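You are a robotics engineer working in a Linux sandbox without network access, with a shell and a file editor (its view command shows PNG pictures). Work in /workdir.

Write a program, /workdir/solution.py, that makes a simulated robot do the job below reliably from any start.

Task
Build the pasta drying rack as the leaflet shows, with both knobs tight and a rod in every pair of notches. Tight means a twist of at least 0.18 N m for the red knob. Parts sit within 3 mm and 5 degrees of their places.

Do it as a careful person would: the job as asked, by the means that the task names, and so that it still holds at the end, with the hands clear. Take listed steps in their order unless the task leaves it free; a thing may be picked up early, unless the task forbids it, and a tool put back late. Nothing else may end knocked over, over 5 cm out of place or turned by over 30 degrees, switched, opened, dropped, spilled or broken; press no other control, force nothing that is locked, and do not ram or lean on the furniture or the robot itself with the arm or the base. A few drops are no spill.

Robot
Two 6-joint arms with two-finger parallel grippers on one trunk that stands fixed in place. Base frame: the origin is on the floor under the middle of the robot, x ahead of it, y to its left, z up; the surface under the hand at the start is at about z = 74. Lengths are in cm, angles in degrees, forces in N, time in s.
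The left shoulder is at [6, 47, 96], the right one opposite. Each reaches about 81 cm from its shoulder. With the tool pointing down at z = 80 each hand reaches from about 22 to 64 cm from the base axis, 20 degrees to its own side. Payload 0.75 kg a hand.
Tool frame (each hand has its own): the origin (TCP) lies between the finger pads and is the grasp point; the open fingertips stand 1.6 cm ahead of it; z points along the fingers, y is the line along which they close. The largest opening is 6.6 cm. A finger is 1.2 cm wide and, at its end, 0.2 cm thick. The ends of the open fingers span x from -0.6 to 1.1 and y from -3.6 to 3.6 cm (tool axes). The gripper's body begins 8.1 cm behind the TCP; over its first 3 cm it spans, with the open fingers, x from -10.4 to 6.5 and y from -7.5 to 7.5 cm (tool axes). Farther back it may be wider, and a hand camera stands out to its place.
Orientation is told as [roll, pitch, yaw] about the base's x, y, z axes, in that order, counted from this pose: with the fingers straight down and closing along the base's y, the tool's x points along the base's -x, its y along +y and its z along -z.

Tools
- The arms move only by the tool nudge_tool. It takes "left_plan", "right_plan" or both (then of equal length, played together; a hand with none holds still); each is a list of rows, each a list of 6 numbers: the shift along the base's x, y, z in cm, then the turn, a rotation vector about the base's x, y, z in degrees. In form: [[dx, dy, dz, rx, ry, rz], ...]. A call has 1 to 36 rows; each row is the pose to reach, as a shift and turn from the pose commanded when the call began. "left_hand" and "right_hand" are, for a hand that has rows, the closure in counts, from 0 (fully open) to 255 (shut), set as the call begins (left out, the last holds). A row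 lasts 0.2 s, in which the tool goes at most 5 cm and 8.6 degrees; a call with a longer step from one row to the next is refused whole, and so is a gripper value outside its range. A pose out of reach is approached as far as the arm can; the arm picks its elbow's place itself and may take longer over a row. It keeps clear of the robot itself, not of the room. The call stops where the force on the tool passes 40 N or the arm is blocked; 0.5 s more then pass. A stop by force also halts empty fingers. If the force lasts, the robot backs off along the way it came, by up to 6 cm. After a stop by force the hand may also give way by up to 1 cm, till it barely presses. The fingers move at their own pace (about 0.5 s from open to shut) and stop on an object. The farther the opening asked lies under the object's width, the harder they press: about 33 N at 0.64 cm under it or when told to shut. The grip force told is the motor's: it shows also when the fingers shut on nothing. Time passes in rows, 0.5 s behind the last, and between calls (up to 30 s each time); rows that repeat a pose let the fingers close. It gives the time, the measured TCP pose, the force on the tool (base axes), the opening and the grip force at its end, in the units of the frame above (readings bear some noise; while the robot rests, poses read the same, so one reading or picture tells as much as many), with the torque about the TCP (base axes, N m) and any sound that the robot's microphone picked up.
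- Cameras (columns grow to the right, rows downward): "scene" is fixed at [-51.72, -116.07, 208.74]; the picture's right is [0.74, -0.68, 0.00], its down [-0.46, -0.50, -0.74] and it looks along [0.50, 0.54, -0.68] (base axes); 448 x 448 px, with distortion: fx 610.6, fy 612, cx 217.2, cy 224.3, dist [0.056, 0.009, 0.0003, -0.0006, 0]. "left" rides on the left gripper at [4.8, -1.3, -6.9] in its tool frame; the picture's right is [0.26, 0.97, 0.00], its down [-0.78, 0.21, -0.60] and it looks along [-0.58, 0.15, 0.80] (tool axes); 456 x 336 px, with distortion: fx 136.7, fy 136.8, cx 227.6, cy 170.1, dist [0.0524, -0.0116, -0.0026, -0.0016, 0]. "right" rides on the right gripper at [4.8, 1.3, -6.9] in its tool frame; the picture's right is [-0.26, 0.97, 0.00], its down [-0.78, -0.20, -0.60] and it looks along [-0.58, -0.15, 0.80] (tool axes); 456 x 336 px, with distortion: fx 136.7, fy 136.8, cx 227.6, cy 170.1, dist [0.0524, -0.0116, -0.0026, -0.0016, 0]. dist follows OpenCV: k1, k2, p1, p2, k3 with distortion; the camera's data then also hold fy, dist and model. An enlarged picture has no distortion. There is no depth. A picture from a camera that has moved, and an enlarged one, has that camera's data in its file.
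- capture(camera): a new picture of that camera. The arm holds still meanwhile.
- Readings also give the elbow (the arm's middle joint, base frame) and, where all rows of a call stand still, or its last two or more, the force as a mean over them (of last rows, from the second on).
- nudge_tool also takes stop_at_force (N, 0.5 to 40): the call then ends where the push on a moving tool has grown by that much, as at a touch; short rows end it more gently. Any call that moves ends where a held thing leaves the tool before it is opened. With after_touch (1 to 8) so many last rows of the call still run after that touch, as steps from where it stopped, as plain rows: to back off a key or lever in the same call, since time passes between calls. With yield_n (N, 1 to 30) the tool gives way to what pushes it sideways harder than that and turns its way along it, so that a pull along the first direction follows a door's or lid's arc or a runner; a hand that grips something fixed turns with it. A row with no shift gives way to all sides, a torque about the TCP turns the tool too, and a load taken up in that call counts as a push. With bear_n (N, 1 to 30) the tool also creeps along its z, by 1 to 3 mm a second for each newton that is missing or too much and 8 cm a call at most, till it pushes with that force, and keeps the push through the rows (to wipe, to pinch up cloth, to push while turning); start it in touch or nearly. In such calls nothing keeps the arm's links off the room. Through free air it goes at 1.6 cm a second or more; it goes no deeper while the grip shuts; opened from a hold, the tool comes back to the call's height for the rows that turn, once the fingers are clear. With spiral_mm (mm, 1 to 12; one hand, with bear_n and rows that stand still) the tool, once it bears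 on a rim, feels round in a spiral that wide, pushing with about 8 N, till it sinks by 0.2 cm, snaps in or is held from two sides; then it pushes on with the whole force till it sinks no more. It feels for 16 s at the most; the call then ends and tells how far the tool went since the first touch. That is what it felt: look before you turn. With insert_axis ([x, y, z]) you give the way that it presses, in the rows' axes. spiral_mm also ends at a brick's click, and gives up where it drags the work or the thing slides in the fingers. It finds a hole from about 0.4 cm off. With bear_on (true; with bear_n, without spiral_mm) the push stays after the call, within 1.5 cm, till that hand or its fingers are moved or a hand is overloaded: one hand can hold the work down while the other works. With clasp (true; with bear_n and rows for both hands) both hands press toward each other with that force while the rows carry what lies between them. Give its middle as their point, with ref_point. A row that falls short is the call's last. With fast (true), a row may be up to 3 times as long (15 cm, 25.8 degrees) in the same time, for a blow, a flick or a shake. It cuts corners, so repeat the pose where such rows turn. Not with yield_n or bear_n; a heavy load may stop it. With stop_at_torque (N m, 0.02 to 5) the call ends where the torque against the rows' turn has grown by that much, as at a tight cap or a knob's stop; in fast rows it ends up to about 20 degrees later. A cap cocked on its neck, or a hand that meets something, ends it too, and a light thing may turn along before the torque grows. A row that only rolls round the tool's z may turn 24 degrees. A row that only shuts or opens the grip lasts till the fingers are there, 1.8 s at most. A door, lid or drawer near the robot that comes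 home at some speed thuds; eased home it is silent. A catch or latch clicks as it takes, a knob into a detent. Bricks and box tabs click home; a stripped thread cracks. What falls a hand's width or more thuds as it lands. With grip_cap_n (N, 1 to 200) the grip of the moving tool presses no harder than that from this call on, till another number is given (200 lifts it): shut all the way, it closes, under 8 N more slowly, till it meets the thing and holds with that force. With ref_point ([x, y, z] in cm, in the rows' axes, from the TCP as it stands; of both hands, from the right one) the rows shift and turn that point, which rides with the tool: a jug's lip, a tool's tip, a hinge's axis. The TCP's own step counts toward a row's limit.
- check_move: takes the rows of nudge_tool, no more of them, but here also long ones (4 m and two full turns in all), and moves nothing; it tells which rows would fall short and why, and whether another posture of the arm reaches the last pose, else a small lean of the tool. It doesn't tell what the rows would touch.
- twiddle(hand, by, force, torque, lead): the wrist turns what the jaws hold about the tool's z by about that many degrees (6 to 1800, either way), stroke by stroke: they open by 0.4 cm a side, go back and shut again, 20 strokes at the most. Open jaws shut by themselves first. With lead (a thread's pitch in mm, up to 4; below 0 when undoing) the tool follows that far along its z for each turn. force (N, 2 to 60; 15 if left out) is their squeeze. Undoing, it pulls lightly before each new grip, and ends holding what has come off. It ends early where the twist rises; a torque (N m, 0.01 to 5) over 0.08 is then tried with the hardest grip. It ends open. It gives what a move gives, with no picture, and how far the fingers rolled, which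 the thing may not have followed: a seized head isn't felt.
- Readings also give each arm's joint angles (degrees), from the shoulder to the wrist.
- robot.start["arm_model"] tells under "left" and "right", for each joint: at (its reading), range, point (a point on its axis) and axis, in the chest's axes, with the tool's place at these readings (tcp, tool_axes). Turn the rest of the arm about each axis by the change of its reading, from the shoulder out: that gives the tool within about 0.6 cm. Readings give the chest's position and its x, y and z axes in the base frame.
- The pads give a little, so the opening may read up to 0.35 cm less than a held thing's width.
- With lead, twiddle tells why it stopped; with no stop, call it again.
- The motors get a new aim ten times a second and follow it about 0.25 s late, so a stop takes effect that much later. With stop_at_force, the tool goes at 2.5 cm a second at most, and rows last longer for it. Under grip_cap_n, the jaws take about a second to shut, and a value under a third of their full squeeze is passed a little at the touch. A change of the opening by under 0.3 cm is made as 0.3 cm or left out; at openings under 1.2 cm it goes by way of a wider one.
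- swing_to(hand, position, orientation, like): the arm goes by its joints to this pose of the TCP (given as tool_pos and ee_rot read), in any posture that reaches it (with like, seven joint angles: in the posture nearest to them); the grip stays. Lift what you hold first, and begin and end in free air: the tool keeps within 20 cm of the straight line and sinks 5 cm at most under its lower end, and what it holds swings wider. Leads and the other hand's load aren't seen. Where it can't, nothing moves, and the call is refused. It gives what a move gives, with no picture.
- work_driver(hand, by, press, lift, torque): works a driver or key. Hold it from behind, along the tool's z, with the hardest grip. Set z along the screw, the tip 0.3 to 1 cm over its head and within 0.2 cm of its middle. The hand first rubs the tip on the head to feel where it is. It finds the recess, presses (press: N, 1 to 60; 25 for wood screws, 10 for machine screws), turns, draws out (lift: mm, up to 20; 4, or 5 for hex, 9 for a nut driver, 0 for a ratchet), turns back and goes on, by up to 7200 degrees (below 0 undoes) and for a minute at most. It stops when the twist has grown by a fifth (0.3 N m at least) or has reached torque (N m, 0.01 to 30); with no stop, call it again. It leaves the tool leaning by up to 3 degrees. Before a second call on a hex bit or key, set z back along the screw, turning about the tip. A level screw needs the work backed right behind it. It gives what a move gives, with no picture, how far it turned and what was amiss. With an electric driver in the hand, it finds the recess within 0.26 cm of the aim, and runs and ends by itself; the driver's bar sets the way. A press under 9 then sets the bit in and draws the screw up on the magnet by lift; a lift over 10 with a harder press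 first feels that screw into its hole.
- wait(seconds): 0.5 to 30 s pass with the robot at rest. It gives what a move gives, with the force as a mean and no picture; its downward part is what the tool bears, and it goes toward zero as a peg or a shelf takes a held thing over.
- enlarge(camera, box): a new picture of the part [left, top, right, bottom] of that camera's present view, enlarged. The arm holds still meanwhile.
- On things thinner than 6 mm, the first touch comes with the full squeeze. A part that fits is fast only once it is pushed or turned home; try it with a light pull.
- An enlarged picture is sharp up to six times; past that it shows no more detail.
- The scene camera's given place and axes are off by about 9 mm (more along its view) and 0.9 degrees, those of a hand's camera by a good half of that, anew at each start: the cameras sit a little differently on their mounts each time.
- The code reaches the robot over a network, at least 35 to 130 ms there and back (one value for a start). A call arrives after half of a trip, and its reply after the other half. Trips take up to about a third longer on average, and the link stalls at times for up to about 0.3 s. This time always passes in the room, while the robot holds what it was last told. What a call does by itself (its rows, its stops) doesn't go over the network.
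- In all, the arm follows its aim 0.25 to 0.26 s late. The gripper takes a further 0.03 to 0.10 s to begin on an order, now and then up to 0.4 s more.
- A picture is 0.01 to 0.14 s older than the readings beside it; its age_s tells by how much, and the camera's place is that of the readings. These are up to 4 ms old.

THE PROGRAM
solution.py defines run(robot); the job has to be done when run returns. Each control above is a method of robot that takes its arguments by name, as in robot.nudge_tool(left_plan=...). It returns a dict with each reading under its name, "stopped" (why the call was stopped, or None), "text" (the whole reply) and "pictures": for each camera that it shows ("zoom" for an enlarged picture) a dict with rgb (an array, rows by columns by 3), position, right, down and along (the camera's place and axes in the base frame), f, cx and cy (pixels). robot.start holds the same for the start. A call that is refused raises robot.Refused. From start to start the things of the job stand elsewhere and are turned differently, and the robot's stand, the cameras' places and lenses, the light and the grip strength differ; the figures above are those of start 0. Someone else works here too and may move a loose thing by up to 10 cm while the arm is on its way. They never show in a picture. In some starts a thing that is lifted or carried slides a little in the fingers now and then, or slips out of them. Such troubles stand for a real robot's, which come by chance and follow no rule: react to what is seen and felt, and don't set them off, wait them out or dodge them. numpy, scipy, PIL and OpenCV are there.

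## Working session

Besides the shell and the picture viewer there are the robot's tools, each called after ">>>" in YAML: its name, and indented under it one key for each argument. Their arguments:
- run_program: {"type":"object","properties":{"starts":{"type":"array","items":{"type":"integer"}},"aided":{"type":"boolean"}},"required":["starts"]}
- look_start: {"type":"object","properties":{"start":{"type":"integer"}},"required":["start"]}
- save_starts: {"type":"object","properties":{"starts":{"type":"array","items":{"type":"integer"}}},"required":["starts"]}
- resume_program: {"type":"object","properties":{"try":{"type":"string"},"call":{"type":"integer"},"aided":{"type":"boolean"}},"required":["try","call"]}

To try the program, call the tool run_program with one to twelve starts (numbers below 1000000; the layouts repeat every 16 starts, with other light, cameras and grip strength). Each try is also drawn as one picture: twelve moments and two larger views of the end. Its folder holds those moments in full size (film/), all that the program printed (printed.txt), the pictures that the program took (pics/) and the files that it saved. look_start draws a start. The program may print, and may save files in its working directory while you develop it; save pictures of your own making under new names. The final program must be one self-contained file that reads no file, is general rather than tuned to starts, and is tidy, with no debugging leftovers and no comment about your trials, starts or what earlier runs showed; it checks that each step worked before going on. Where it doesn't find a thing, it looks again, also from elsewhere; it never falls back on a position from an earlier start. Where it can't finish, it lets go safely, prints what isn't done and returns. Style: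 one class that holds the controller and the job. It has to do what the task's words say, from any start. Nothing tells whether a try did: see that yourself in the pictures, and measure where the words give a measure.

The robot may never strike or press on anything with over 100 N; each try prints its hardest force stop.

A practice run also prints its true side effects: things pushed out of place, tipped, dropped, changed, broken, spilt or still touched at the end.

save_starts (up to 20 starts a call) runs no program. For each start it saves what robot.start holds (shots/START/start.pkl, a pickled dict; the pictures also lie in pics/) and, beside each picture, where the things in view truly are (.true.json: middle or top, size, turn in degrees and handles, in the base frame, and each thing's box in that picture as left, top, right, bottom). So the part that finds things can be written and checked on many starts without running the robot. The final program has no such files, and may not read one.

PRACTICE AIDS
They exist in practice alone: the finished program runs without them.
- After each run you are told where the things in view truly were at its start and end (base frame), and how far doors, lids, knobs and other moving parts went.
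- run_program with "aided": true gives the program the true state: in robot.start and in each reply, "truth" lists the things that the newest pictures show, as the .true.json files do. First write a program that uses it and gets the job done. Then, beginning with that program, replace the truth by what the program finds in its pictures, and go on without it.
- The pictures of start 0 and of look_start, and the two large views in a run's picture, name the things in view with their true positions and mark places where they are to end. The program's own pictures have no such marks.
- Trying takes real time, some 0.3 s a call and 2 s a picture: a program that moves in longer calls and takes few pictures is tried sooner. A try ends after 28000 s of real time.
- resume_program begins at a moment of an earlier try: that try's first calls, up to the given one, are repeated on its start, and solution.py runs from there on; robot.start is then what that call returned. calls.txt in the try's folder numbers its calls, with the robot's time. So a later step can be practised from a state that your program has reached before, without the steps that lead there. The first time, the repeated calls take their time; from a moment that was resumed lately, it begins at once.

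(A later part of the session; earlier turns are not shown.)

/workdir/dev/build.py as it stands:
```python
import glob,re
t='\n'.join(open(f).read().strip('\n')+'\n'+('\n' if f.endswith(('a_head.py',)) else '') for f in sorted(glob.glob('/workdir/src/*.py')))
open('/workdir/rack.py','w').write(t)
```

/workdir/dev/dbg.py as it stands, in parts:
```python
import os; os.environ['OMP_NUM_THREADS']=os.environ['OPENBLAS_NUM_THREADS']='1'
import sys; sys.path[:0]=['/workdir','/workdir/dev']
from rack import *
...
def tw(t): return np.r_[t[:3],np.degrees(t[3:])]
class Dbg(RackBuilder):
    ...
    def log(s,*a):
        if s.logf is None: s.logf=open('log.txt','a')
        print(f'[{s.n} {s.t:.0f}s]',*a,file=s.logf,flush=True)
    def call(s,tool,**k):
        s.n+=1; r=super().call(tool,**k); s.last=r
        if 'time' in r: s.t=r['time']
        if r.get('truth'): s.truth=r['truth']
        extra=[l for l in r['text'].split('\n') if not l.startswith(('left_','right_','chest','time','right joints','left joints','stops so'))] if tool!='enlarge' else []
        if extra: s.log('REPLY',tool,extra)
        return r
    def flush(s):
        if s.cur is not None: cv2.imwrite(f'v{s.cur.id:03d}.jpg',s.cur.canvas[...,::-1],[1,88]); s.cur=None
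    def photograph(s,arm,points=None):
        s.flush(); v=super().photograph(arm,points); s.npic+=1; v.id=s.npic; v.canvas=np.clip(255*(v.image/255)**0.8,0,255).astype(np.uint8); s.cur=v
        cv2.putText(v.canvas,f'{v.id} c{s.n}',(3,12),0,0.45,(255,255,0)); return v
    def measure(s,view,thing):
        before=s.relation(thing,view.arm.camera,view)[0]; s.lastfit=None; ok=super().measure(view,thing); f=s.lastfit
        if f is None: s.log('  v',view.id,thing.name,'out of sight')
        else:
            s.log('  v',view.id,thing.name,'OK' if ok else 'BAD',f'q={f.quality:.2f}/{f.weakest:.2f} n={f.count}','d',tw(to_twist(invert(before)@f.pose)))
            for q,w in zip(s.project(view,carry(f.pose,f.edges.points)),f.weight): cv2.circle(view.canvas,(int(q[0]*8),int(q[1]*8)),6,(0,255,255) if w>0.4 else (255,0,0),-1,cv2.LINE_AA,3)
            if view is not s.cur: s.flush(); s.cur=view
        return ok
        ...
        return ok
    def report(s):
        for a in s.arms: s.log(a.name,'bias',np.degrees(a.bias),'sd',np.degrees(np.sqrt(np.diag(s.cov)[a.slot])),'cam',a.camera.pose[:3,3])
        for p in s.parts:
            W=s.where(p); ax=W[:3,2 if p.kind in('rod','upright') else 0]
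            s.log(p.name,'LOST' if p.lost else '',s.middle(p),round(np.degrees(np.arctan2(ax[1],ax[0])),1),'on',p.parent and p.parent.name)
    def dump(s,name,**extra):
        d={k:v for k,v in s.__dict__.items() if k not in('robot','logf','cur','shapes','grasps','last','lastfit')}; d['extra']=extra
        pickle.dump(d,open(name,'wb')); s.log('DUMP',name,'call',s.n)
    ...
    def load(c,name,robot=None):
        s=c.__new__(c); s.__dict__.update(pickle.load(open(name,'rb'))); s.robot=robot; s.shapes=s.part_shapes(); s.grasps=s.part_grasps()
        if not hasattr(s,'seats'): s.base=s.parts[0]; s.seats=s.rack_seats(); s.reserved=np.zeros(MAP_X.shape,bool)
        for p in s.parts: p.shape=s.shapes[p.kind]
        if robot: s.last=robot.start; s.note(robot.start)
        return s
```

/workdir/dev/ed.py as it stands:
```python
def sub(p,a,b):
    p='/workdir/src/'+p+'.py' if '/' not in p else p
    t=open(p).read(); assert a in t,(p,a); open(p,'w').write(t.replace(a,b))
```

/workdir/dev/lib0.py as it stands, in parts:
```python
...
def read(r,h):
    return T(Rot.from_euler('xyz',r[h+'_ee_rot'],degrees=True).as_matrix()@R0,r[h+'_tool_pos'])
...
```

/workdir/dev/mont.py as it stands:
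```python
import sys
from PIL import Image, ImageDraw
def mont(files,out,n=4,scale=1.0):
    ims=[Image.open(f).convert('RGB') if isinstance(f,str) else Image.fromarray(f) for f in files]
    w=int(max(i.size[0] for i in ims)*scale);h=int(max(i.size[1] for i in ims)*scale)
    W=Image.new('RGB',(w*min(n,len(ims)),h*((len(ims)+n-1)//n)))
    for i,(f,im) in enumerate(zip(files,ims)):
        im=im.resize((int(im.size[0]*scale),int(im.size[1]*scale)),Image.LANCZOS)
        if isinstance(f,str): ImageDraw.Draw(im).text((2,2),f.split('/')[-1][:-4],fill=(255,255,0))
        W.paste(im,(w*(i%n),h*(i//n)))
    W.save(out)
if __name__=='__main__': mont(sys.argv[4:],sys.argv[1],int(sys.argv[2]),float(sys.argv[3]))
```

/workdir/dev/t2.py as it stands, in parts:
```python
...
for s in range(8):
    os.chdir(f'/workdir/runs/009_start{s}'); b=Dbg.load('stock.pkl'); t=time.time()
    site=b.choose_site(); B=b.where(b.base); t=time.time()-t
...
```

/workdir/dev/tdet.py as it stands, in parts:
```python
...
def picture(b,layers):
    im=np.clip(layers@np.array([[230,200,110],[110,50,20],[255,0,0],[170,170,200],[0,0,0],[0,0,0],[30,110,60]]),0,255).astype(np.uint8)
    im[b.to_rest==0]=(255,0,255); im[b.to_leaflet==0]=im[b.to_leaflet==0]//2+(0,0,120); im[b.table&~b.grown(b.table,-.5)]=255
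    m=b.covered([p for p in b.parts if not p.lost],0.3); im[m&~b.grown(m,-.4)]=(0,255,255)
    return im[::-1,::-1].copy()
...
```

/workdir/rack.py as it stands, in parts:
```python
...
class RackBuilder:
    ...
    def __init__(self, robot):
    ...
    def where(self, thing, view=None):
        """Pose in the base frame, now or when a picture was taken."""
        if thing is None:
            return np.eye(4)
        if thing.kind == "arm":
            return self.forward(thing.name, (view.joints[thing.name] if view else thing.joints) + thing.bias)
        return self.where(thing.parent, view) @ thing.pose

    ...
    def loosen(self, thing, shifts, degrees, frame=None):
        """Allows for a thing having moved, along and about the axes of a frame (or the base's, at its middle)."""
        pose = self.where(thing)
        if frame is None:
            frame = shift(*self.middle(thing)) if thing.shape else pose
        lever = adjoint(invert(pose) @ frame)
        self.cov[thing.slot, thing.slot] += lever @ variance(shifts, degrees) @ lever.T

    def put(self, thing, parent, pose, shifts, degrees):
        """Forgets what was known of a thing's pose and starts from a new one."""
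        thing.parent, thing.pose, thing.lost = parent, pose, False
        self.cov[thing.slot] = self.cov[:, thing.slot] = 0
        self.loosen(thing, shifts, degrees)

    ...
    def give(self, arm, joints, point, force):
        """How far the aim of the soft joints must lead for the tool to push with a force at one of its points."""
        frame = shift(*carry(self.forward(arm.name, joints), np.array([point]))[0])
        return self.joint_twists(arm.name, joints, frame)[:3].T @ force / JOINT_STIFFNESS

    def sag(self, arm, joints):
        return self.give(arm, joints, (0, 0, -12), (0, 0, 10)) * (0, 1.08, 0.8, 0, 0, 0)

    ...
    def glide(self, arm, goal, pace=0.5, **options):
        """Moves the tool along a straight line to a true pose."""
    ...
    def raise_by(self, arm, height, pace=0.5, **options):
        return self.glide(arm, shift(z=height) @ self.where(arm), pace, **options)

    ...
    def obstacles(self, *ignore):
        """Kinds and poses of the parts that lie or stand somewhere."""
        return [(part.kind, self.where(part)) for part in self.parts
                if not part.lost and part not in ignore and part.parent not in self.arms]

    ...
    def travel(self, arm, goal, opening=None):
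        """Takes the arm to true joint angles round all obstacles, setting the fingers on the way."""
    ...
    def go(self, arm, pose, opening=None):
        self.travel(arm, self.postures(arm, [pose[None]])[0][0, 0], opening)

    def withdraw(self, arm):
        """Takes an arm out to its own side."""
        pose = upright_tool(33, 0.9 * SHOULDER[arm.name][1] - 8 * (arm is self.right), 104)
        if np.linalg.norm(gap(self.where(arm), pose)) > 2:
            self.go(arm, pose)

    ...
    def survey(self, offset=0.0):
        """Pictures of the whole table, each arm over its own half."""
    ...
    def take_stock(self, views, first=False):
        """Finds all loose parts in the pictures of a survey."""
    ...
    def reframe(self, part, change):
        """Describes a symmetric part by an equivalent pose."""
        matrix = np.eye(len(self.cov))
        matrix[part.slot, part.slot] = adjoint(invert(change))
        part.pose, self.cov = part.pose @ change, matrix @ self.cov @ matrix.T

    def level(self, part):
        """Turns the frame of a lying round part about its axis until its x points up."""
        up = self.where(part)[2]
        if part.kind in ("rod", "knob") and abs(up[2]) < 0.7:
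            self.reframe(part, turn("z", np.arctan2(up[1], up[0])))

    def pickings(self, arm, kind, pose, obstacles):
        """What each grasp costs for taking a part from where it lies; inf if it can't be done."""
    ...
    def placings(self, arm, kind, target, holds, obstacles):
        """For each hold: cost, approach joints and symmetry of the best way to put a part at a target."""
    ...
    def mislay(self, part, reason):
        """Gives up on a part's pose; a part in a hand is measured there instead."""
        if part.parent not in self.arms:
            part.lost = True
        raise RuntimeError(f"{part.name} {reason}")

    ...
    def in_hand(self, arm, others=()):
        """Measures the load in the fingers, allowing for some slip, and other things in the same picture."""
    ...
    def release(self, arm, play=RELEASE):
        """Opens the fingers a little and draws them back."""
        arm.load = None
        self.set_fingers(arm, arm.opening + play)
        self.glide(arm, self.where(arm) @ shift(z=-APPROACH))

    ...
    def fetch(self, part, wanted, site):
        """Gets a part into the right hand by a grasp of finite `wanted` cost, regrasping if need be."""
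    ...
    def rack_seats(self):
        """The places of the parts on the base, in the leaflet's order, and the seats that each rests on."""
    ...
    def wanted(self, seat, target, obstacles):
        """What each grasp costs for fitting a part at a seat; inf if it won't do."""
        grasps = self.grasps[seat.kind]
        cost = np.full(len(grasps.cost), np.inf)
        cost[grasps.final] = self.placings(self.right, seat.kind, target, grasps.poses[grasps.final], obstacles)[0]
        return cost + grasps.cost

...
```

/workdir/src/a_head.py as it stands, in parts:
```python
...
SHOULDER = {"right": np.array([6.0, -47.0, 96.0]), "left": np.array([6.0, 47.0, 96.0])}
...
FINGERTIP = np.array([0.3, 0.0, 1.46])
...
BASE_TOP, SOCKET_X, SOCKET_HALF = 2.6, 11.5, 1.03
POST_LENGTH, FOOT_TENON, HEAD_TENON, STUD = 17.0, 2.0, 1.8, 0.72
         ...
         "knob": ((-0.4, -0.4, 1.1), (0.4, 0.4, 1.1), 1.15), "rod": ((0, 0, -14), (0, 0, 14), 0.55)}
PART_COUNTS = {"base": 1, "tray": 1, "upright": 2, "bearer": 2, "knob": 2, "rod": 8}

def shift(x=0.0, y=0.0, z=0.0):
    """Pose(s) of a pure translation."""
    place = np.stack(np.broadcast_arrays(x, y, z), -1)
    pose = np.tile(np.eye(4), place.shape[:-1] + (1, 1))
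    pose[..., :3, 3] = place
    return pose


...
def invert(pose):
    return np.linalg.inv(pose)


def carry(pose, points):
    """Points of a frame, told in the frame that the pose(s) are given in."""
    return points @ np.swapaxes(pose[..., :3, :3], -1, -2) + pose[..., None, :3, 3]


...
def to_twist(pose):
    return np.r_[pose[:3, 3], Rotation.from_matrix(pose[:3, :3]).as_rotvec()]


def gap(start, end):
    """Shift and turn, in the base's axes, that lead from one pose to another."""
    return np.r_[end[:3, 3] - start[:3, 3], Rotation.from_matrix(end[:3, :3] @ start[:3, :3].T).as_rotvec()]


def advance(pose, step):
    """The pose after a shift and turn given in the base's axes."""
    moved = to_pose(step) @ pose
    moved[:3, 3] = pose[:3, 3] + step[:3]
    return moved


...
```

```bash
cd /workdir; cat > src/k_job.py <<'E'
    # ------------------------------------------------------------------ fitting the parts

    def target(self, seat):
        """Where a seat truly is, by the measured poses of the parts that it rests on."""
        poses = [self.where(on.part) @ invert(on.pose) @ seat.pose for on in seat.on]
        if len(poses) == 1:
            return poses[0]
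        a, b = (poses[0] @ shift(z=SOCKET_X))[:3, 3], (poses[1] @ shift(z=-SOCKET_X))[:3, 3]
        return advance(poses[0], np.r_[(a + b) / 2 - poses[0][:3, 3], np.cross(poses[0][:3, 2], (a - b) / np.linalg.norm(a - b))])

    def built(self):
        """The parts of the rack so far, lowest first."""
        return [self.base] + [seat.part for seat in self.seats if seat.part]

    def look_at_seat(self, seat):
        """Measures the held part and what it is to rest on, in one picture."""
        self.loosen(self.base, (0.03, 0.03, 0.002), (0.03, 0.03, 0.1))
        near = [part for part in self.built() if part.kind in ("base", "upright", "bearer")]
        seen = dict(zip([part.name for part in near], self.in_hand(self.right, near)))
        return any(seen[on.part.name] for on in seat.on)

    def hover(self, seat, height, offset=(0, 0, 0)):
        """The tool's pose with the held part some height over its seat."""
        return shift(z=height) @ self.target(seat) @ invert(self.right.load.pose) @ shift(*offset)

    def push(self, arm, point, force):
        """Presses down with a force at a point of the tool, then eases off."""
        aim = arm.aim
        lead = self.give(arm, arm.joints, point, (0, 0, -force))
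        self.play(arm, [aim + lead * share for share in (0.33, 0.67, 1, 1)])
        self.play(arm, [aim])

    def lower_into(self, seat):
        """Lines the held part up over its seat and lowers it. Tells whether it went all the way down."""
        arm, part, way = self.right, self.right.load, FITTING[seat.kind]
        tip = carry(part.pose, np.array([way.tip]))[0]
        for last in (False, True):
            self.settle(arm, self.hover(seat, way.entry + 0.6), tip, (way.play, way.play, 0.3), way.degrees, 2 + 2 * last)
            if not last:
                self.look_at_seat(seat)
        for height in (way.entry - 0.6, 0):
            self.glide(arm, self.hover(seat, height - 0.1), 0.25, free=False)
            if gap(self.hover(seat, height), self.where(arm))[2] > 0.3:
                self.push(arm, tip, way.force / 2)
            if gap(self.hover(seat, height), self.where(arm))[2] > 0.3:
                return False
        self.push(arm, tip, way.force)
        return True

    def fit_part(self, seat):
        """Puts the part in the right hand into its seat and lets go."""
        arm, part, way = self.right, self.right.load, FITTING[seat.kind]
        cost, joints, symmetry = self.placings(arm, seat.kind, self.target(seat), invert(part.pose)[None], self.obstacles())
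        if not np.isfinite(cost[0]):
            raise RuntimeError(f"{part.name} can't be fitted as it is held")
        self.reframe(part, invert(symmetry[0]))
        self.withdraw(self.left)
        self.travel(arm, joints[0])
        for _ in range(4):
            views = [self.hover(seat, way.entry + 1.2, np.multiply(way.view, (1, side, 1))) for side in (1, -1)]
            self.glide(arm, min(views, key=lambda pose: np.linalg.norm(pose[:3, 3] - SHOULDER["right"])))
            if not self.look_at_seat(seat):
                self.mislay(self.base, "is not where it was")
            if self.lower_into(seat):
                break
            self.raise_by(arm, way.entry + 1)
        else:
            raise RuntimeError(f"{part.name} does not go in")
        self.put(part, seat.on[0].part, invert(self.where(seat.on[0].part)) @ self.target(seat), 0.15, 1)
        seat.part, part.seat = part, seat
        if seat.kind == "knob":
            arm.load = None
            self.tighten(seat)
        self.release(arm)
        self.measure(self.photograph(arm), part)

    def tighten(self, seat):
        for _ in range(4):
            reply = self.call("twiddle", hand="right", by=1080, force=20, torque=0.26, lead=1.0)
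            self.right.aim = self.right.joints + self.sag(self.right, self.right.joints) + self.right.lag
            if reply["stopped"]:
                break

    def fill(self, seat):
        """Fetches the handiest part of a seat's kind and fits it."""
        site = self.where(self.base)
        loose = [part for part in self.parts if part.kind == seat.kind and not part.seat and not part.lost]

        def effort(part):
            self.level(part)
            if part.parent in self.arms:
                return -1
            return min(self.pickings(arm, part.kind, self.where(part), self.obstacles(part)).min() for arm in self.arms)

        if not loose:
            raise RuntimeError(f"no loose {seat.kind} is in sight")
        part = min(loose, key=effort)
        self.fetch(part, self.wanted(seat, self.target(seat), self.obstacles(part)), site)
        self.fit_part(seat)
E
python3 - <<'E'
import sys; sys.path.insert(0,'/workdir/dev')
from ed import sub
sub('a_head',"PART_COUNTS =",'''# Fitting: the leading point, its height over the seat at first touch, how well to aim, where to look from, how to press.
FITTING = {kind: SimpleNamespace(tip=tip, entry=entry, play=play, degrees=degrees, view=view, force=force)
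           for kind, tip, entry, play, degrees, view, force in (
               ("tray", (0, 0, 0), 0.6, 0.12, 0.8, (0, 0, -2), 2),
               ("upright", (0, 0, -FOOT_TENON), FOOT_TENON, 0.08, 0.7, (0, 0, -3), 10),
               ("bearer", (0, 0, 0), HEAD_TENON + STUD, 0.08, 0.7, (0, 4, 0), 10),
               ("knob", (0, 0, 0), STUD, 0.07, 1.0, (-2.5, 0, 0), 3),
               ("rod", (0, 0, 0), 1.0, 0.1, 0.4, (0, 0, -1), 1))}
PART_COUNTS =''')
p='/workdir/dev/dbg.py'
sub(p,"    def report(s):",'''    def lower_into(s,seat):
        ok=super().lower_into(seat); s.log('LOWERED',ok,tw(gap(s.target(seat),s.where(s.right.load)))); return ok
    def settle(s,arm,goal,point=FINGERTIP,*a,**k):
        ok=super().settle(arm,goal,point,*a,**k); s.log(' settled',ok,tw(gap(s.where(arm)@shift(*point),goal@shift(*point)))); return ok
    def push(s,arm,point,force):
        super().push(arm,point,force); s.log(' pushed',force,s.where(arm)[:3,3],s.last[arm.name+'_wrist_force'])
    def fill(s,seat):
        s.log('FILL',seat.kind,s.seats.index(seat) if 0 else ''); super().fill(seat); s.log('FILLED',seat.part.name,tw(gap(s.target(seat),s.where(seat.part)))); s.dump(f'f{sum(x.part is not None for x in s.seats):02d}.pkl')
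    def close_on(s,arm,part,index):
        s.log('GRASP',arm.name,part.name,index); super().close_on(arm,part,index); s.log(' gripped',arm.opening)
    def lay_down(s,arm,pose,j):
        s.log('LAY',arm.name,arm.load.name,pose[:3,3]); super().lay_down(arm,pose,j)
    def slide_base(s,site):
        s.log('SLIDE',tw(to_twist(site))); super().slide_base(site); s.log('SLID',tw(gap(site,s.where(s.base))))
    def prepare_site(s):
        super().prepare_site(); s.dump('f00.pkl')
    def report(s):''')
E
python3 dev/build.py; cat > solution.py <<'E'
import sys; sys.path.insert(0,'/workdir/dev')
from dbg import *
def run(robot):
    b=Dbg(robot)
    try:
        b.take_stock(b.survey(),True); b.report(); b.dump('stock.pkl')
        b.prepare_site()
        for seat in b.seats[:3]: b.fill(seat)
    except Exception: b.log(traceback.format_exc())
    b.flush()
E
cat > dev/lg.sh <<'E'
#!/bin/bash
# lg.sh run_start [from-regex] [to-regex]: compact log
sed -n "/${2:-DUMP}/,/${3:-ZZZZ}/p" /workdir/runs/$1/log.txt | grep -v 'out of sight' | sed 's/  */ /g; s/ q \[[^]]*\]//; s/\[ /[/g; s/ \]/]/g' | cut -c1-${W:-150}
E
chmod +x dev/lg.sh
```

```text
(no output)
```

>>> run_program:
  starts: [0,3,4]

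```text
start 0: the program crashed; ended at 0 s after 0 calls; force stops 0; side effects: none; picture: runs/011_start0/film.png
truly, at the start (base frame, cm): rack base middle [47.5, -8.9, 75.5], turned -83.0 degrees; flour tray middle [40.9, -53.6, 74.9], turned -103.0 degrees; square upright middle [34.9, -30.6, 75.3], turned -80.0 degrees; notched bearer middle [23.1, -11.3, 74.9], turned -89.0 degrees; square upright middle [42.8, -36.5, 75.3], turned -90.0 degrees; notched bearer middle [31.5, -9.8, 74.9], turned 84.0 degrees; drying rod middle [45.7, 39.5, 74.7], turned -170.0 degrees; drying rod middle [44.0, 28.8, 75.6], turned -2.0 degrees; drying rod middle [43.9, 25.6, 75.6], turned -2.0 degrees; drying rod middle [43.8, 22.4, 75.6], turned -2.0 degrees; drying rod middle [43.7, 19.2, 75.6], turned -2.0 degrees; drying rod middle [43.6, 16.0, 75.6], turned -2.0 degrees; drying rod middle [43.5, 12.8, 75.6], turned -2.0 degrees; drying rod middle [43.5, 9.6, 75.6], turned -2.0 degrees; red knob middle [28.8, -51.2, 75.1], turned 162.0 degrees; red knob middle [27.1, -46.1, 75.1], turned -177.0 degrees
truly, at the end (base frame, cm): rack base middle [47.5, -8.9, 75.5], turned -83.0 degrees; flour tray middle [40.9, -53.6, 74.9], turned -103.0 degrees; square upright middle [34.9, -30.6, 75.3], turned -80.0 degrees; notched bearer middle [23.1, -11.3, 74.9], turned -89.0 degrees; square upright middle [42.8, -36.5, 75.3], turned -90.0 degrees; notched bearer middle [31.5, -9.8, 74.9], turned 84.0 degrees; drying rod middle [45.7, 39.5, 74.7], turned -170.0 degrees; drying rod middle [44.0, 28.8, 75.6], turned -2.0 degrees; drying rod middle [43.9, 25.6, 75.6], turned -2.0 degrees; drying rod middle [43.8, 22.4, 75.6], turned -2.0 degrees; drying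 rod middle [43.7, 19.2, 75.6], turned -2.0 degrees; drying rod middle [43.6, 16.0, 75.6], turned -2.0 degrees; drying rod middle [43.5, 12.8, 75.6], turned -2.0 degrees; drying rod middle [43.5, 9.6, 75.6], turned -2.0 degrees; red knob middle [28.8, -51.2, 75.1], turned 162.0 degrees; red knob middle [27.1, -46.1, 75.1], turned -177.0 degrees
Traceback (most recent call last):
  File "solution.py", line 4, in run
    b=Dbg(robot)
  File "/workdir/rack.py", line 166, in __init__
    self.base, self.seats = self.parts[0], self.rack_seats()
                                           ~~~~~~~~~~~~~~~^^
  File "/workdir/rack.py", line 1265, in rack_seats
    ground, top = SimpleNamespace(pose=np.eye(4), part=self.base), BASE_TOP + POST_LENGTH
                                                       ^^^^^^^^^
AttributeError: 'Dbg' object has no attribute 'base'

start 3: the program crashed; ended at 0 s after 0 calls; force stops 0; side effects: none; picture: runs/011_start3/film.png
truly, at the start (base frame, cm): rack base middle [57.3, -16.6, 75.5], turned 97.0 degrees; flour tray middle [54.6, -57.6, 74.9], turned 38.0 degrees; square upright middle [56.0, -36.3, 75.3], turned -91.0 degrees; notched bearer middle [33.6, -13.9, 74.9], turned -82.0 degrees; square upright middle [51.1, -41.1, 75.3], turned -92.0 degrees; notched bearer middle [42.8, -18.3, 74.9], turned -88.0 degrees; drying rod middle [49.7, 26.5, 75.6], turned -4.0 degrees; drying rod middle [48.4, 41.4, 74.7], turned -28.0 degrees; drying rod middle [49.3, 20.1, 75.6], turned -4.0 degrees; drying rod middle [49.1, 16.9, 75.6], turned -4.0 degrees; drying rod middle [48.9, 13.7, 75.6], turned -4.0 degrees; drying rod middle [48.6, 10.5, 75.6], turned -4.0 degrees; drying rod middle [48.4, 7.3, 75.6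], turned -4.0 degrees; drying rod middle [48.2, 4.1, 75.6], turned -4.0 degrees; red knob middle [35.5, -44.0, 75.1], turned 161.0 degrees; red knob middle [36.7, -50.5, 75.1], turned 103.0 degrees
truly, at the end (base frame, cm): rack base middle [57.3, -16.6, 75.5], turned 97.0 degrees; flour tray middle [54.6, -57.6, 74.9], turned 38.0 degrees; square upright middle [56.0, -36.3, 75.3], turned -91.0 degrees; notched bearer middle [33.6, -13.9, 74.9], turned -82.0 degrees; square upright middle [51.1, -41.1, 75.3], turned -92.0 degrees; notched bearer middle [42.8, -18.3, 74.9], turned -88.0 degrees; drying rod middle [49.7, 26.5, 75.6], turned -4.0 degrees; drying rod middle [48.4, 41.4, 74.7], turned -28.0 degrees; drying rod middle [49.3, 20.1, 75.6], turned -4.0 degrees; drying rod middle [49.1, 16.9, 75.6], turned -4.0 degrees; drying rod middle [48.9, 13.7, 75.6], turned -4.0 degrees; drying rod middle [48.6, 10.5, 75.6], turned -4.0 degrees; drying rod middle [48.4, 7.3, 75.6], turned -4.0 degrees; drying rod middle [48.2, 4.1, 75.6], turned -4.0 degrees; red knob middle [35.5, -44.0, 75.1], turned 161.0 degrees; red knob middle [36.7, -50.5, 75.1], turned 103.0 degrees
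Traceback (most recent call last):
  File "solution.py", line 4, in run
    b=Dbg(robot)
  File "/workdir/rack.py", line 166, in __init__
    self.base, self.seats = self.parts[0], self.rack_seats()
                                           ~~~~~~~~~~~~~~~^^
  File "/workdir/rack.py", line 1265, in rack_seats
    ground, top = SimpleNamespace(pose=np.eye(4), part=self.base), BASE_TOP + POST_LENGTH
                                                       ^^^^^^^^^
AttributeError: 'Dbg' object has no attribute 'base'

start 4: the program crashed; ended at 0 s after 0 calls; force stops 0; side effects: none; picture: runs/011_start4/film.png
truly, at the start (base frame, cm): rack base middle [43.8, -13.4, 75.5], turned -95.0 degrees; flour tray middle [42.1, -61.3, 74.9], turned -22.0 degrees; square upright middle [45.5, -33.8, 75.3], turned -92.0 degrees; notched bearer middle [24.5, -19.1, 74.9], turned 95.0 degrees; square upright middle [44.2, -43.3, 75.3], turned -117.0 degrees; notched bearer middle [30.9, -17.6, 74.9], turned -85.0 degrees; drying rod middle [40.2, 27.6, 75.6], turned -4.0 degrees; drying rod middle [40.0, 24.4, 75.6], turned -4.0 degrees; drying rod middle [43.6, 39.8, 74.7], turned 161.0 degrees; drying rod middle [39.6, 18.0, 75.6], turned -4.0 degrees; drying rod middle [39.4, 14.8, 75.6], turned -4.0 degrees; drying rod middle [39.2, 11.7, 75.6], turned -4.0 degrees; drying rod middle [39.0, 8.5, 75.6], turned -4.0 degrees; drying rod middle [38.7, 5.3, 75.6], turned -4.0 degrees; red knob middle [24.5, -56.2, 75.1], turned 82.0 degrees; red knob middle [23.1, -35.7, 75.1], turned 68.0 degrees
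truly, at the end (base frame, cm): rack base middle [43.8, -13.4, 75.5], turned -95.0 degrees; flour tray middle [42.1, -61.3, 74.9], turned -22.0 degrees; square upright middle [45.5, -33.8, 75.3], turned -92.0 degrees; notched bearer middle [24.5, -19.1, 74.9], turned 95.0 degrees; square upright middle [44.2, -43.3, 75.3], turned -117.0 degrees; notched bearer middle [30.9, -17.6, 74.9], turned -85.0 degrees; drying rod middle [40.2, 27.6, 75.6], turned -4.0 degrees; drying rod middle [40.0, 24.4, 75.6], turned -4.0 degrees; drying rod middle [43.6, 39.8, 74.7], turned 161.0 degrees; drying rod middle [39.6, 18.0, 75.6], turned -4.0 degrees; drying rod middle [39.4, 14.8, 75.6], turned -4.0 degrees; drying rod middle [39.2, 11.7, 75.6], turned -4.0 degrees; drying rod middle [39.0, 8.5, 75.6], turned -4.0 degrees; drying rod middle [38.7, 5.3, 75.6], turned -4.0 degrees; red knob middle [24.5, -56.2, 75.1], turned 82.0 degrees; red knob middle [23.1, -35.7, 75.1], turned 68.0 degrees
Traceback (most recent call last):
  File "solution.py", line 4, in run
    b=Dbg(robot)
  File "/workdir/rack.py", line 166, in __init__
    self.base, self.seats = self.parts[0], self.rack_seats()
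                                           ~~~~~~~~~~~~~~~^^
  File "/workdir/rack.py", line 1265, in rack_seats
    ground, top = SimpleNamespace(pose=np.eye(4), part=self.base), BASE_TOP + POST_LENGTH
                                                       ^^^^^^^^^
AttributeError: 'Dbg' object has no attribute 'base'
```

```bash
cd /workdir; python3 - <<'E'
import sys; sys.path.insert(0,'/workdir/dev')
from ed import sub
sub('b_init',"        self.base, self.seats = self.parts[0], self.rack_seats()\n","        self.base = self.parts[0]\n        self.seats = self.rack_seats()\n")
E
cat > dev/mock.py <<'E'
from dbg import *
class Mock(Dbg):
    grip=0; rows=0
    def call(s,tool,**k): s.n+=1; return {'stopped':'x','text':''}
    def play(s,arm,aims,**o):
        s.n+=1; s.t+=0.5+0.2*len(aims); s.last={a.name+'_wrist_force':0 for a in s.arms}
        c=o.get(arm.name+'_hand')
        if c is not None: arm.opening=s.grip if c==255 else 6.6*(1-c/255)
        q=aims[-1]-arm.lag-arm.trim
        for _ in range(3): j=q-s.sag(arm,q if _==0 else j)
        if c is None or len(aims)>1: arm.joints=j
        arm.aim=aims[-1]; return True
    def close_on(s,arm,part,index): s.grip=s.grasps[part.kind].width[index]; super().close_on(arm,part,index)
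    def photograph(s,arm,points=None): s.npic+=1; s.n+=1
    def measure(s,v,t): return True
    def dump(s,*a,**k): pass
if __name__=='__main__':
    Dbg.__init__(Mock.__new__(Mock),SimpleNamespace(start=pickle.load(open('/workdir/shots/0/start.pkl','rb'))))
    for d in sys.argv[1:]:
        os.chdir('/workdir/runs/'+d); b=Mock.load('stock.pkl'); b.logf=open('mock.txt','w'); t=time.time(); b.t=0
        try:
            b.prepare_site()
            for seat in b.seats: b.fill(seat)
            r='ok'
        except Exception: r=traceback.format_exc()[-400:]
        L=open('mock.txt').read()
        print(d,r,f'cpu {time.time()-t:.0f}s sim {b.t:.0f}s calls {b.n} pics {b.npic} grasps',L.count('GRASP'),'lays',L.count('LAY'),'slides',L.count('SLIDE'),flush=True)
E
python3 dev/build.py; cd dev; (python3 mock.py 009_start{0..3} & python3 mock.py 009_start{4..7}; wait)
```

```text
009_start0 ok cpu 15s sim 499s calls 491 pics 154 grasps 27 lays 3 slides 1
009_start4 ok cpu 15s sim 445s calls 448 pics 140 grasps 24 lays 1 slides 1
009_start5 ok cpu 15s sim 471s calls 465 pics 146 grasps 25 lays 2 slides 1
009_start6  in close_on
    self.travel(arm, self.postures(arm, [goal[None] @ shift(z=-APPROACH), goal[None]])[0][0, 0], grasps.opening[index])
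    ~~~~~~~~~~~^^^^^^^^^^^^^^^^^^^^^^^^^^^^^^^^^^^^^^^^^^^^^^^^^^^^^^^^^^^^^^^^^^^^^^^^^^^^^^^^^^^^^^^^^^^^^^^^^^^^^^^^
  File "/workdir/rack.py", line 847, in travel
    raise RuntimeError(f"the {arm.name} arm found no way")
RuntimeError: the right arm found no way
 cpu 8s sim 165s calls 195 pics 65 grasps 10 lays 3 slides 1
009_start1 ok cpu 26s sim 514s calls 499 pics 156 grasps 27 lays 4 slides 1
009_start7  in close_on
    self.travel(arm, self.postures(arm, [goal[None] @ shift(z=-APPROACH), goal[None]])[0][0, 0], grasps.opening[index])
    ~~~~~~~~~~~^^^^^^^^^^^^^^^^^^^^^^^^^^^^^^^^^^^^^^^^^^^^^^^^^^^^^^^^^^^^^^^^^^^^^^^^^^^^^^^^^^^^^^^^^^^^^^^^^^^^^^^^
  File "/workdir/rack.py", line 847, in travel
    raise RuntimeError(f"the {arm.name} arm found no way")
RuntimeError: the right arm found no way
 cpu 11s sim 179s calls 195 pics 63 grasps 10 lays 2 slides 1
009_start2 ok cpu 13s sim 500s calls 507 pics 162 grasps 27 lays 3 slides 1
009_start3 File "/workdir/dev/dbg.py", line 54, in prepare_site
    super().prepare_site(); s.dump('f00.pkl')
    ~~~~~~~~~~~~~~~~~~~~^^
  File "/workdir/rack.py", line 1391, in prepare_site
    self.park(part, site)
    ~~~~~~~~~^^^^^^^^^^^^
  File "/workdir/rack.py", line 1345, in park
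    raise RuntimeError(f"there is no room to lay {part.name} aside")
RuntimeError: there is no room to lay bearer 2 aside
 cpu 3s sim 24s calls 44 pics 18 grasps 2 lays 1 slides 0
```

```bash
cd /workdir; sed -i 's/b.seats\[:3\]/b.seats[:9]/' solution.py
```

```text
(no output)
```

>>> run_program:
  starts: [4,5]

```text
start 4: the program ran to its end; ended at 116 s after 98 calls; force stops 0; side effects: rack pan is still touched; picture: runs/012_start4/film.png
truly, at the start (base frame, cm): rack base middle [43.8, -13.4, 75.5], turned -95.0 degrees; flour tray middle [42.1, -61.3, 74.9], turned -22.0 degrees; square upright middle [45.5, -33.8, 75.3], turned -92.0 degrees; notched bearer middle [24.5, -19.1, 74.9], turned 95.0 degrees; square upright middle [44.2, -43.3, 75.3], turned -117.0 degrees; notched bearer middle [30.9, -17.6, 74.9], turned -85.0 degrees; drying rod middle [40.2, 27.6, 75.6], turned -4.0 degrees; drying rod middle [40.0, 24.4, 75.6], turned -4.0 degrees; drying rod middle [43.6, 39.8, 74.7], turned 161.0 degrees; drying rod middle [39.6, 18.0, 75.6], turned -4.0 degrees; drying rod middle [39.4, 14.8, 75.6], turned -4.0 degrees; drying rod middle [39.2, 11.7, 75.6], turned -4.0 degrees; drying rod middle [39.0, 8.5, 75.6], turned -4.0 degrees; drying rod middle [38.7, 5.3, 75.6], turned -4.0 degrees; red knob middle [24.5, -56.2, 75.1], turned 82.0 degrees; red knob middle [23.1, -35.7, 75.1], turned 68.0 degrees
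truly, at the end (base frame, cm): rack base middle [41.0, -20.1, 75.5], turned -66.0 degrees; flour tray middle [41.1, -20.0, 79.4], turned 114.0 degrees; square upright middle [36.3, -72.6, 75.3], turned -110.0 degrees; notched bearer middle [24.5, -19.1, 74.9], turned 95.0 degrees; square upright middle [44.2, -43.3, 75.3], turned -117.0 degrees; notched bearer middle [47.0, -52.2, 74.9], turned 160.0 degrees; drying rod middle [40.2, 27.6, 75.6], turned -4.0 degrees; drying rod middle [40.0, 24.4, 75.6], turned -4.0 degrees; drying rod middle [43.6, 39.8, 74.7], turned 161.0 degrees; drying rod middle [39.6, 18.0, 75.6], turned -4.0 degrees; drying rod middle [39.4, 14.8, 75.6], turned -4.0 degrees; drying rod middle [39.2, 11.7, 75.6], turned -4.0 degrees; drying rod middle [39.0, 8.5, 75.6], turned -4.0 degrees; drying rod middle [38.7, 5.3, 75.6], turned -4.0 degrees; red knob middle [24.5, -56.2, 75.1], turned 82.0 degrees; red knob middle [23.1, -35.7, 75.1], turned 68.0 degrees

start 5: the program ran to its end; ended at 183 s after 143 calls; force stops 0; side effects: rack post1 is still touched; picture: runs/012_start5/film.png
truly, at the start (base frame, cm): rack base middle [47.8, -9.2, 75.5], turned -88.0 degrees; flour tray middle [46.1, -50.0, 74.9], turned -70.0 degrees; square upright middle [46.4, -30.7, 75.3], turned -93.0 degrees; notched bearer middle [24.0, -7.8, 74.9], turned -89.0 degrees; square upright middle [40.9, -35.8, 75.3], turned -90.0 degrees; notched bearer middle [30.7, -8.8, 74.9], turned -89.0 degrees; drying rod middle [37.3, 32.1, 75.6], turned -1.0 degrees; drying rod middle [45.7, 40.2, 74.7], turned -175.0 degrees; drying rod middle [37.1, 25.7, 75.6], turned -1.0 degrees; drying rod middle [37.1, 22.5, 75.6], turned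 -1.0 degrees; drying rod middle [37.0, 19.3, 75.6], turned -1.0 degrees; drying rod middle [36.9, 16.1, 75.6], turned -1.0 degrees; drying rod middle [36.9, 12.9, 75.6], turned -1.0 degrees; drying rod middle [36.8, 9.7, 75.6], turned -1.0 degrees; red knob middle [25.9, -36.5, 75.1], turned -164.0 degrees; red knob middle [24.2, -43.2, 75.1], turned -142.0 degrees
truly, at the end (base frame, cm): rack base middle [43.0, -21.1, 75.5], turned -75.0 degrees; flour tray middle [43.1, -21.2, 77.5], turned 105.0 degrees; square upright middle [40.0, -10.0, 85.4], turned -75.0 degrees; notched bearer middle [24.0, -7.8, 74.9], turned -89.0 degrees; square upright middle [43.3, -33.3, 89.6], turned -75.0 degrees; notched bearer middle [34.5, -51.7, 74.9], turned 101.0 degrees; drying rod middle [37.3, 32.1, 75.6], turned -1.0 degrees; drying rod middle [45.7, 40.2, 74.7], turned -175.0 degrees; drying rod middle [37.1, 25.7, 75.6], turned -1.0 degrees; drying rod middle [37.1, 22.5, 75.6], turned -1.0 degrees; drying rod middle [37.0, 19.3, 75.6], turned -1.0 degrees; drying rod middle [36.9, 16.1, 75.6], turned -1.0 degrees; drying rod middle [36.9, 12.9, 75.6], turned -1.0 degrees; drying rod middle [36.8, 9.7, 75.6], turned -1.0 degrees; red knob middle [25.9, -36.5, 75.1], turned -164.0 degrees; red knob middle [24.2, -43.2, 75.1], turned -142.0 degrees
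```

```bash
cd /workdir; dev/lg.sh 012_start4 'FILL ' | grep -v '^ *File\|^ *[~^]' | tail -42; echo; dev/lg.sh 012_start5 'FILLED tray' | grep -v '^ *File\|^ *[~^]' | tail -78
```

```text
[85 101s] FILL tray 
[85 101s] GRASP right tray 1 4
[86 104s] drive right 2 3.4s at [42.49 -55.67 82.2] miss [0.03 -0.05 -0.13 0.1 0.35 -0.13] F [6.7, -0.7, -2.8] o 2.49
[86 104s] settled True [0.02 -0.04 -0.13 0.1 0.35 -0.13]
[87 104s] v 32 tray 1 OK q=0.82/0.56 n=488 d [-0.03 -0.02 0.01 0.05 0.31 0.16]
[88 106s] drive right 3 1.3s at [42.45 -55.75 78.28] miss [0.04 0.06 0.28 0.02 -0.29 0.07] F [0.2, -0.8, 2.5] o 2.49
[88 106s] settled True [0.05 0.06 0.27 0.02 -0.29 0.07]
[89 106s] v 33 tray 1 OK q=0.74/0.46 n=337 d [-0.05 0.02 0.01 0.2 -0. 0.04]
[90 107s] drive right 2 1.1s at [42.54 -55.57 76.05] miss [-0.01 -0.16 0. 0.04 -0.04 -0.09] F [1.1, -0.2, 3.7] o 2.49
[90 107s] settled True [-0.01 -0.16 0. 0.04 -0.04 -0.09]
[91 108s] gripped 0.22
[92 109s] drive right 5 1.3s at [42.49 -55.43 82.04] miss [0.06 -0.11 -0. -0.21 -0.01 -0.43] F [1.0, -0.4, -5.0] o 0.22
[93 109s] v 34 tray 1 BAD q=0.61/0.16 n=156 d [0.07 0.03 0.01 0.47 -0.21 -0.08]
[93 109s] v 34 tray 1 BAD q=0.61/0.14 n=156 d [0.08 0.05 -0.05 1.04 -0.41 0.07]
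[93 109s] v 34 tray 1 OK q=0.64/0.37 n=164 d [0.22 0.27 -0.57 7.39 1.14 1.68]
[94 114s] drive right 2 4.7s at [38.73 -24.01 83.98] miss [-0.16 0.08 -0.01 -0.09 0.44 0.75] F [-4.6, -4.6, 1.0] o 0.22
[95 115s] drive right 1 0.8s at [38.74 -23.91 83.74] miss [0.06 0.12 0.02 -0.1 0.06 -0.02] F [-5.9, -3.7, -1.4] o 0.22
[96 115s] v 35 tray 1 BAD q=0.48/0.14 n=174 d [-0. -0.01 -0.08 0.04 -0.4 0.16]
[96 115s] v 35 tray 1 OK q=0.62/0.24 n=174 d [0.03 0.13 0.15 1.26 0.11 -1.44]
[96 115s] v 35 base 1 OK q=0.79/0.50 n=72 d [0.09 0.03 0.04 -0.05 0.08 0.22]
[97 116s] drive right 3 1.4s at [38.77 -23.97 80.96] miss [-0.1 -0.06 -0.01 0.15 0.11 -0.03] F [1.7, 0.3, 2.0] o 0.22
[97 116s] settled True [-0.11 -0.05 -0.01 0.15 0.11 -0.03]
[98 116s] v 36 tray 1 BAD q=0.36/0.16 n=172 d [0. -0.04 0.01 0.44 0.34 -0.08]
[98 116s] v 36 tray 1 BAD q=0.37/0.15 n=172 d [-0. -0.06 -0.02 0.45 0.61 -0.16]
[98 116s] v 36 tray 1 BAD q=0.38/0.01 n=102 d [0.3 0.05 0.06 0.33 -0.27 0.96]
[98 116s] Traceback (most recent call last):
 for seat in b.seats[:9]: b.fill(seat)
 s.log('FILL',seat.kind,s.seats.index(seat) if 0 else ''); super().fill(seat); s.log('FILLED',seat.part.name,tw(gap(s.target(seat),s.where(seat.part))
 self.fit_part(seat)
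 if self.lower_into(seat):
 ok=super().lower_into(seat); s.log('LOWERED',ok,tw(gap(s.target(seat),s.where(s.right.load)))); return ok
 self.look_at_seat(seat)
 seen = dict(zip([part.name for part in near], self.in_hand(self.right, near)))
 raise RuntimeError(f"{part.name} does not show in the {arm.name} hand")
RuntimeError: tray 1 does not show in the right hand


[108 132s] FILLED tray 1 [0. -0. -0. 0. -0. -0.]
[108 132s] DUMP f01.pkl call 108
[108 132s] FILL upright 
[108 132s] GRASP right upright 1 7
[109 136s] drive right 1 4.1s at [37.65 -70.03 81.44] miss [0.08 -0.04 0.01 0.24 -0.27 -0.11] F [-4.9, 3.1, 1.7] o 4.62
[109 136s] settled True [0.09 -0.03 0.01 0.24 -0.27 -0.11]
[110 136s] v 40 upright 1 OK q=0.87/0.54 n=224 d [-0.01 0.04 0.03 0.07 0.03 -0.07]
[111 137s] drive right 2 1.4s at [36.9 -70.05 79.12] miss [-0.04 -0.03 -0. -0. -0.09 0.32] F [0.7, -0.6, 1.8] o 4.62
[111 137s] settled True [-0.04 -0.04 -0. -0. -0.09 0.32]
[112 137s] v 41 upright 1 OK q=0.87/0.55 n=204 d [-0. -0.04 -0.03 -0.13 -0.03 -0.08]
[113 138s] drive right 3 1.4s at [35.56 -70.02 75.88] miss [0.02 -0.02 -0.02 -0.22 0.1 -0.01] F [0.7, -0.6, 3.3] o 4.62
[113 138s] settled True [0.02 -0.02 -0.02 -0.22 0.1 -0.01]
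[114 139s] gripped 2.53
[115 141s] drive right 5 1.4s at [35.37 -70.02 81.72] miss [0.14 -0.01 0.08 -0.12 -0.09 0.02] F [1.2, -0.5, -5.8] o 2.53
[116 141s] v 42 upright 1 OK q=0.85/0.79 n=131 d [-0.06 -0.01 -0.01 -0.12 -0.86 -0.57]
[117 147s] drive right 3 6.1s at [39.46 -10.17 85.47] miss [-0.21 -0.25 0.18 0.06 -0.66 0.24] F [0.8, 0.7, 1.9] o 2.53
[118 148s] drive right 3 1.2s at [36.5 -11.25 85.78] miss [0.04 0.06 0.09 0.07 -0.09 -0.02] F [2.6, 4.3, -7.0] o 2.53
[119 148s] v 43 upright 1 OK q=0.83/0.50 n=88 d [-0. 0.01 0.03 -0.44 -0.07 -0.07]
[119 148s] v 43 base 1 OK q=0.79/0.50 n=53 d [0.09 0.07 -0.07 0.2 0.01 0.16]
[120 150s] drive right 3 1.4s at [39.16 -10.51 84.25] miss [0.04 0.08 -0.01 -0.21 0.21 0.1] F [-2.7, -4.2, 2.0] o 2.53
[120 150s] settled True [0.02 0.06 -0.02 -0.21 0.21 0.1]
[121 150s] v 44 upright 1 OK q=0.83/0.47 n=86 d [-0.01 0.01 0.01 -0.27 0.08 -0.07]
[121 150s] v 44 base 1 OK q=0.62/0.47 n=85 d [-0.07 0.1 0.04 0.14 0.12 -0.11]
[121 150s] settled True [-0.05 0.01 -0. -0.26 0.43 0.08]
[122 151s] drive right 1 1.3s at [39.2 -10.42 83.03] miss [-0.04 -0.03 -0.08 0.12 -0.03 0.] F [-3.8, -4.9, 2.9] o 2.53
[123 152s] drive right 1 1.0s at [39.22 -10.39 81.69] miss [-0.06 -0.06 -0.14 0.12 -0.1 0.07] F [-3.5, -5.0, 5.0] o 2.53
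[125 154s] pushed 10 [39.32 -10.36 81.66] [-2.7, -1.8, 3.4]
[125 154s] LOWERED True [0.15 0.12 0.01 0.46 0.18 -0.86]
[127 157s] drive right 5 1.5s at [33.97 -11.64 83.93] miss [-0.08 -0.2 -0.17 -0.41 0.09 -0.02] F [2.6, 3.7, -6.9] o 3.63
[128 157s] v 45 upright 1 OK q=0.83/0.50 n=79 d [0.09 -0.09 -0. -0.22 -0.19 -0.12]
[128 157s] FILLED upright 1 [0.07 0.1 -0. 0.24 -0.2 -0.15]
[128 157s] DUMP f02.pkl call 128
[128 157s] FILL upright 
[128 157s] GRASP right upright 2 0
[129 164s] REPLY nudge_tool ['right hand out of reach, approached as far as the arm can: row 21 (row 21: joint 6 at its end (1 is at the shoulder); sh
[129 164s] drive right 3 6.2s FAILED at [53.02 -1. 112.18] miss [7.18 -53.88 -30.46 -81.2 42.46 16.78] F [-0.2, 2.2, -4.0] o 4.62
[130 168s] drive right 2 4.7s at [60.01 -54.95 83.11] miss [0.2 0.06 -1.39 -0.99 0.86 -0.3] F [0.4, 0.4, 2.6] o 4.62
[131 169s] drive right 2 1.0s at [60.27 -54.73 82.15] miss [-0.06 -0.16 -0.42 -0.26 0.23 -0.28] F [-9.7, 0.7, 1.7] o 4.62
[131 169s] settled True [-0.07 -0.16 -0.42 -0.26 0.23 -0.28]
[132 169s] v 46 upright 2 OK q=0.87/0.50 n=207 d [-0.01 -0.01 -0.07 0.03 0.05 -0.02]
[133 171s] drive right 3 1.4s at [60.74 -55.66 79.95] miss [-0.38 0.07 -0.64 0.11 1.29 0.1] F [-3.6, -0.4, 2.2] o 4.62
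[134 172s] drive right 1 1.0s at [60.29 -55.67 79.64] miss [0.07 0.08 -0.33 0.08 -0.13 0.17] F [-10.6, 0.6, 1.1] o 4.62
[134 172s] settled True [0.07 0.08 -0.33 0.08 -0.13 0.17]
[135 172s] v 47 upright 2 OK q=0.86/0.55 n=206 d [0.01 0.04 0. 0.06 0.07 -0.01]
[136 173s] drive right 3 1.3s at [60.72 -56.41 76.43] miss [-0.22 -0.09 -0.51 0.06 0.82 -0.2] F [-3.2, 1.1, 2.0] o 4.62
[137 174s] drive right 1 0.9s at [60.54 -56.45 76.34] miss [-0.03 -0.05 -0.41 0.1 0.31 -0.] F [-9.7, 0.3, 2.3] o 4.62
[137 174s] settled False [-0.04 -0.05 -0.41 0.1 0.31 -0.]
[138 175s] gripped 2.53
[139 177s] drive right 5 1.4s at [60.47 -56.59 82.36] miss [0.04 0.05 -0.02 0.05 -0.42 -0.03] F [1.3, 0.4, -5.4] o 2.53
[140 177s] v 48 upright 2 OK q=0.85/0.63 n=140 d [-0.03 0.01 -0.01 0.02 1.28 0.35]
[141 182s] drive right 2 5.2s at [44.61 -31.94 85.81] miss [0.06 -0.84 -0.24 -0.47 -0.27 -0.38] F [2.8, -0.9, 2.3] o 2.53
[142 183s] drive right 3 1.3s at [42.02 -33.78 85.79] miss [-0.16 0.25 -0.3 -0.81 0.51 0.84] F [2.8, 0.9, 3.1] o 2.53
[143 183s] v 49 upright 2 BAD q=0.82/0.05 n=106 d [0.01 0.1 -0.07 -0.08 -0.16 0.12]
[143 183s] v 49 upright 2 BAD q=0.84/0.01 n=106 d [0.02 0.1 -0.07 -0.36 -0.17 0.22]
[143 183s] v 49 upright 2 BAD q=0.83/0.00 n=105 d [0.02 0.1 -0.07 -0.37 -0.18 0.15]
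[143 183s] Traceback (most recent call last):
 for seat in b.seats[:9]: b.fill(seat)
 s.log('FILL',seat.kind,s.seats.index(seat) if 0 else ''); super().fill(seat); s.log('FILLED',seat.part.name,tw(gap(s.target(seat),s.where(seat.part))
 self.fit_part(seat)
 if not self.look_at_seat(seat):
 seen = dict(zip([part.name for part in near], self.in_hand(self.right, near)))
 raise RuntimeError(f"{part.name} does not show in the {arm.name} hand")
RuntimeError: upright 2 does not show in the right hand
```

```bash
cd /workdir/runs; python3 ../dev/mont.py ../pics/m1.png 4 0.85 012_start4/v03{3,4,5,6}.jpg 012_start5/v03{7,8,9}.jpg 012_start5/v04{2,3,4,5,9}.jpg; grep -h 'out of reach' 012_start5/log.txt | cut -c1-700; sed -n '129p' 012_start5/calls.txt | cut -c1-300
```

```text
[129 164s] REPLY nudge_tool ['right hand out of reach, approached as far as the arm can: row 21 (row 21: joint 6 at its end (1 is at the shoulder); short by 1.2 cm and 1.0 degrees)']
129 163.5 s nudge_tool
```

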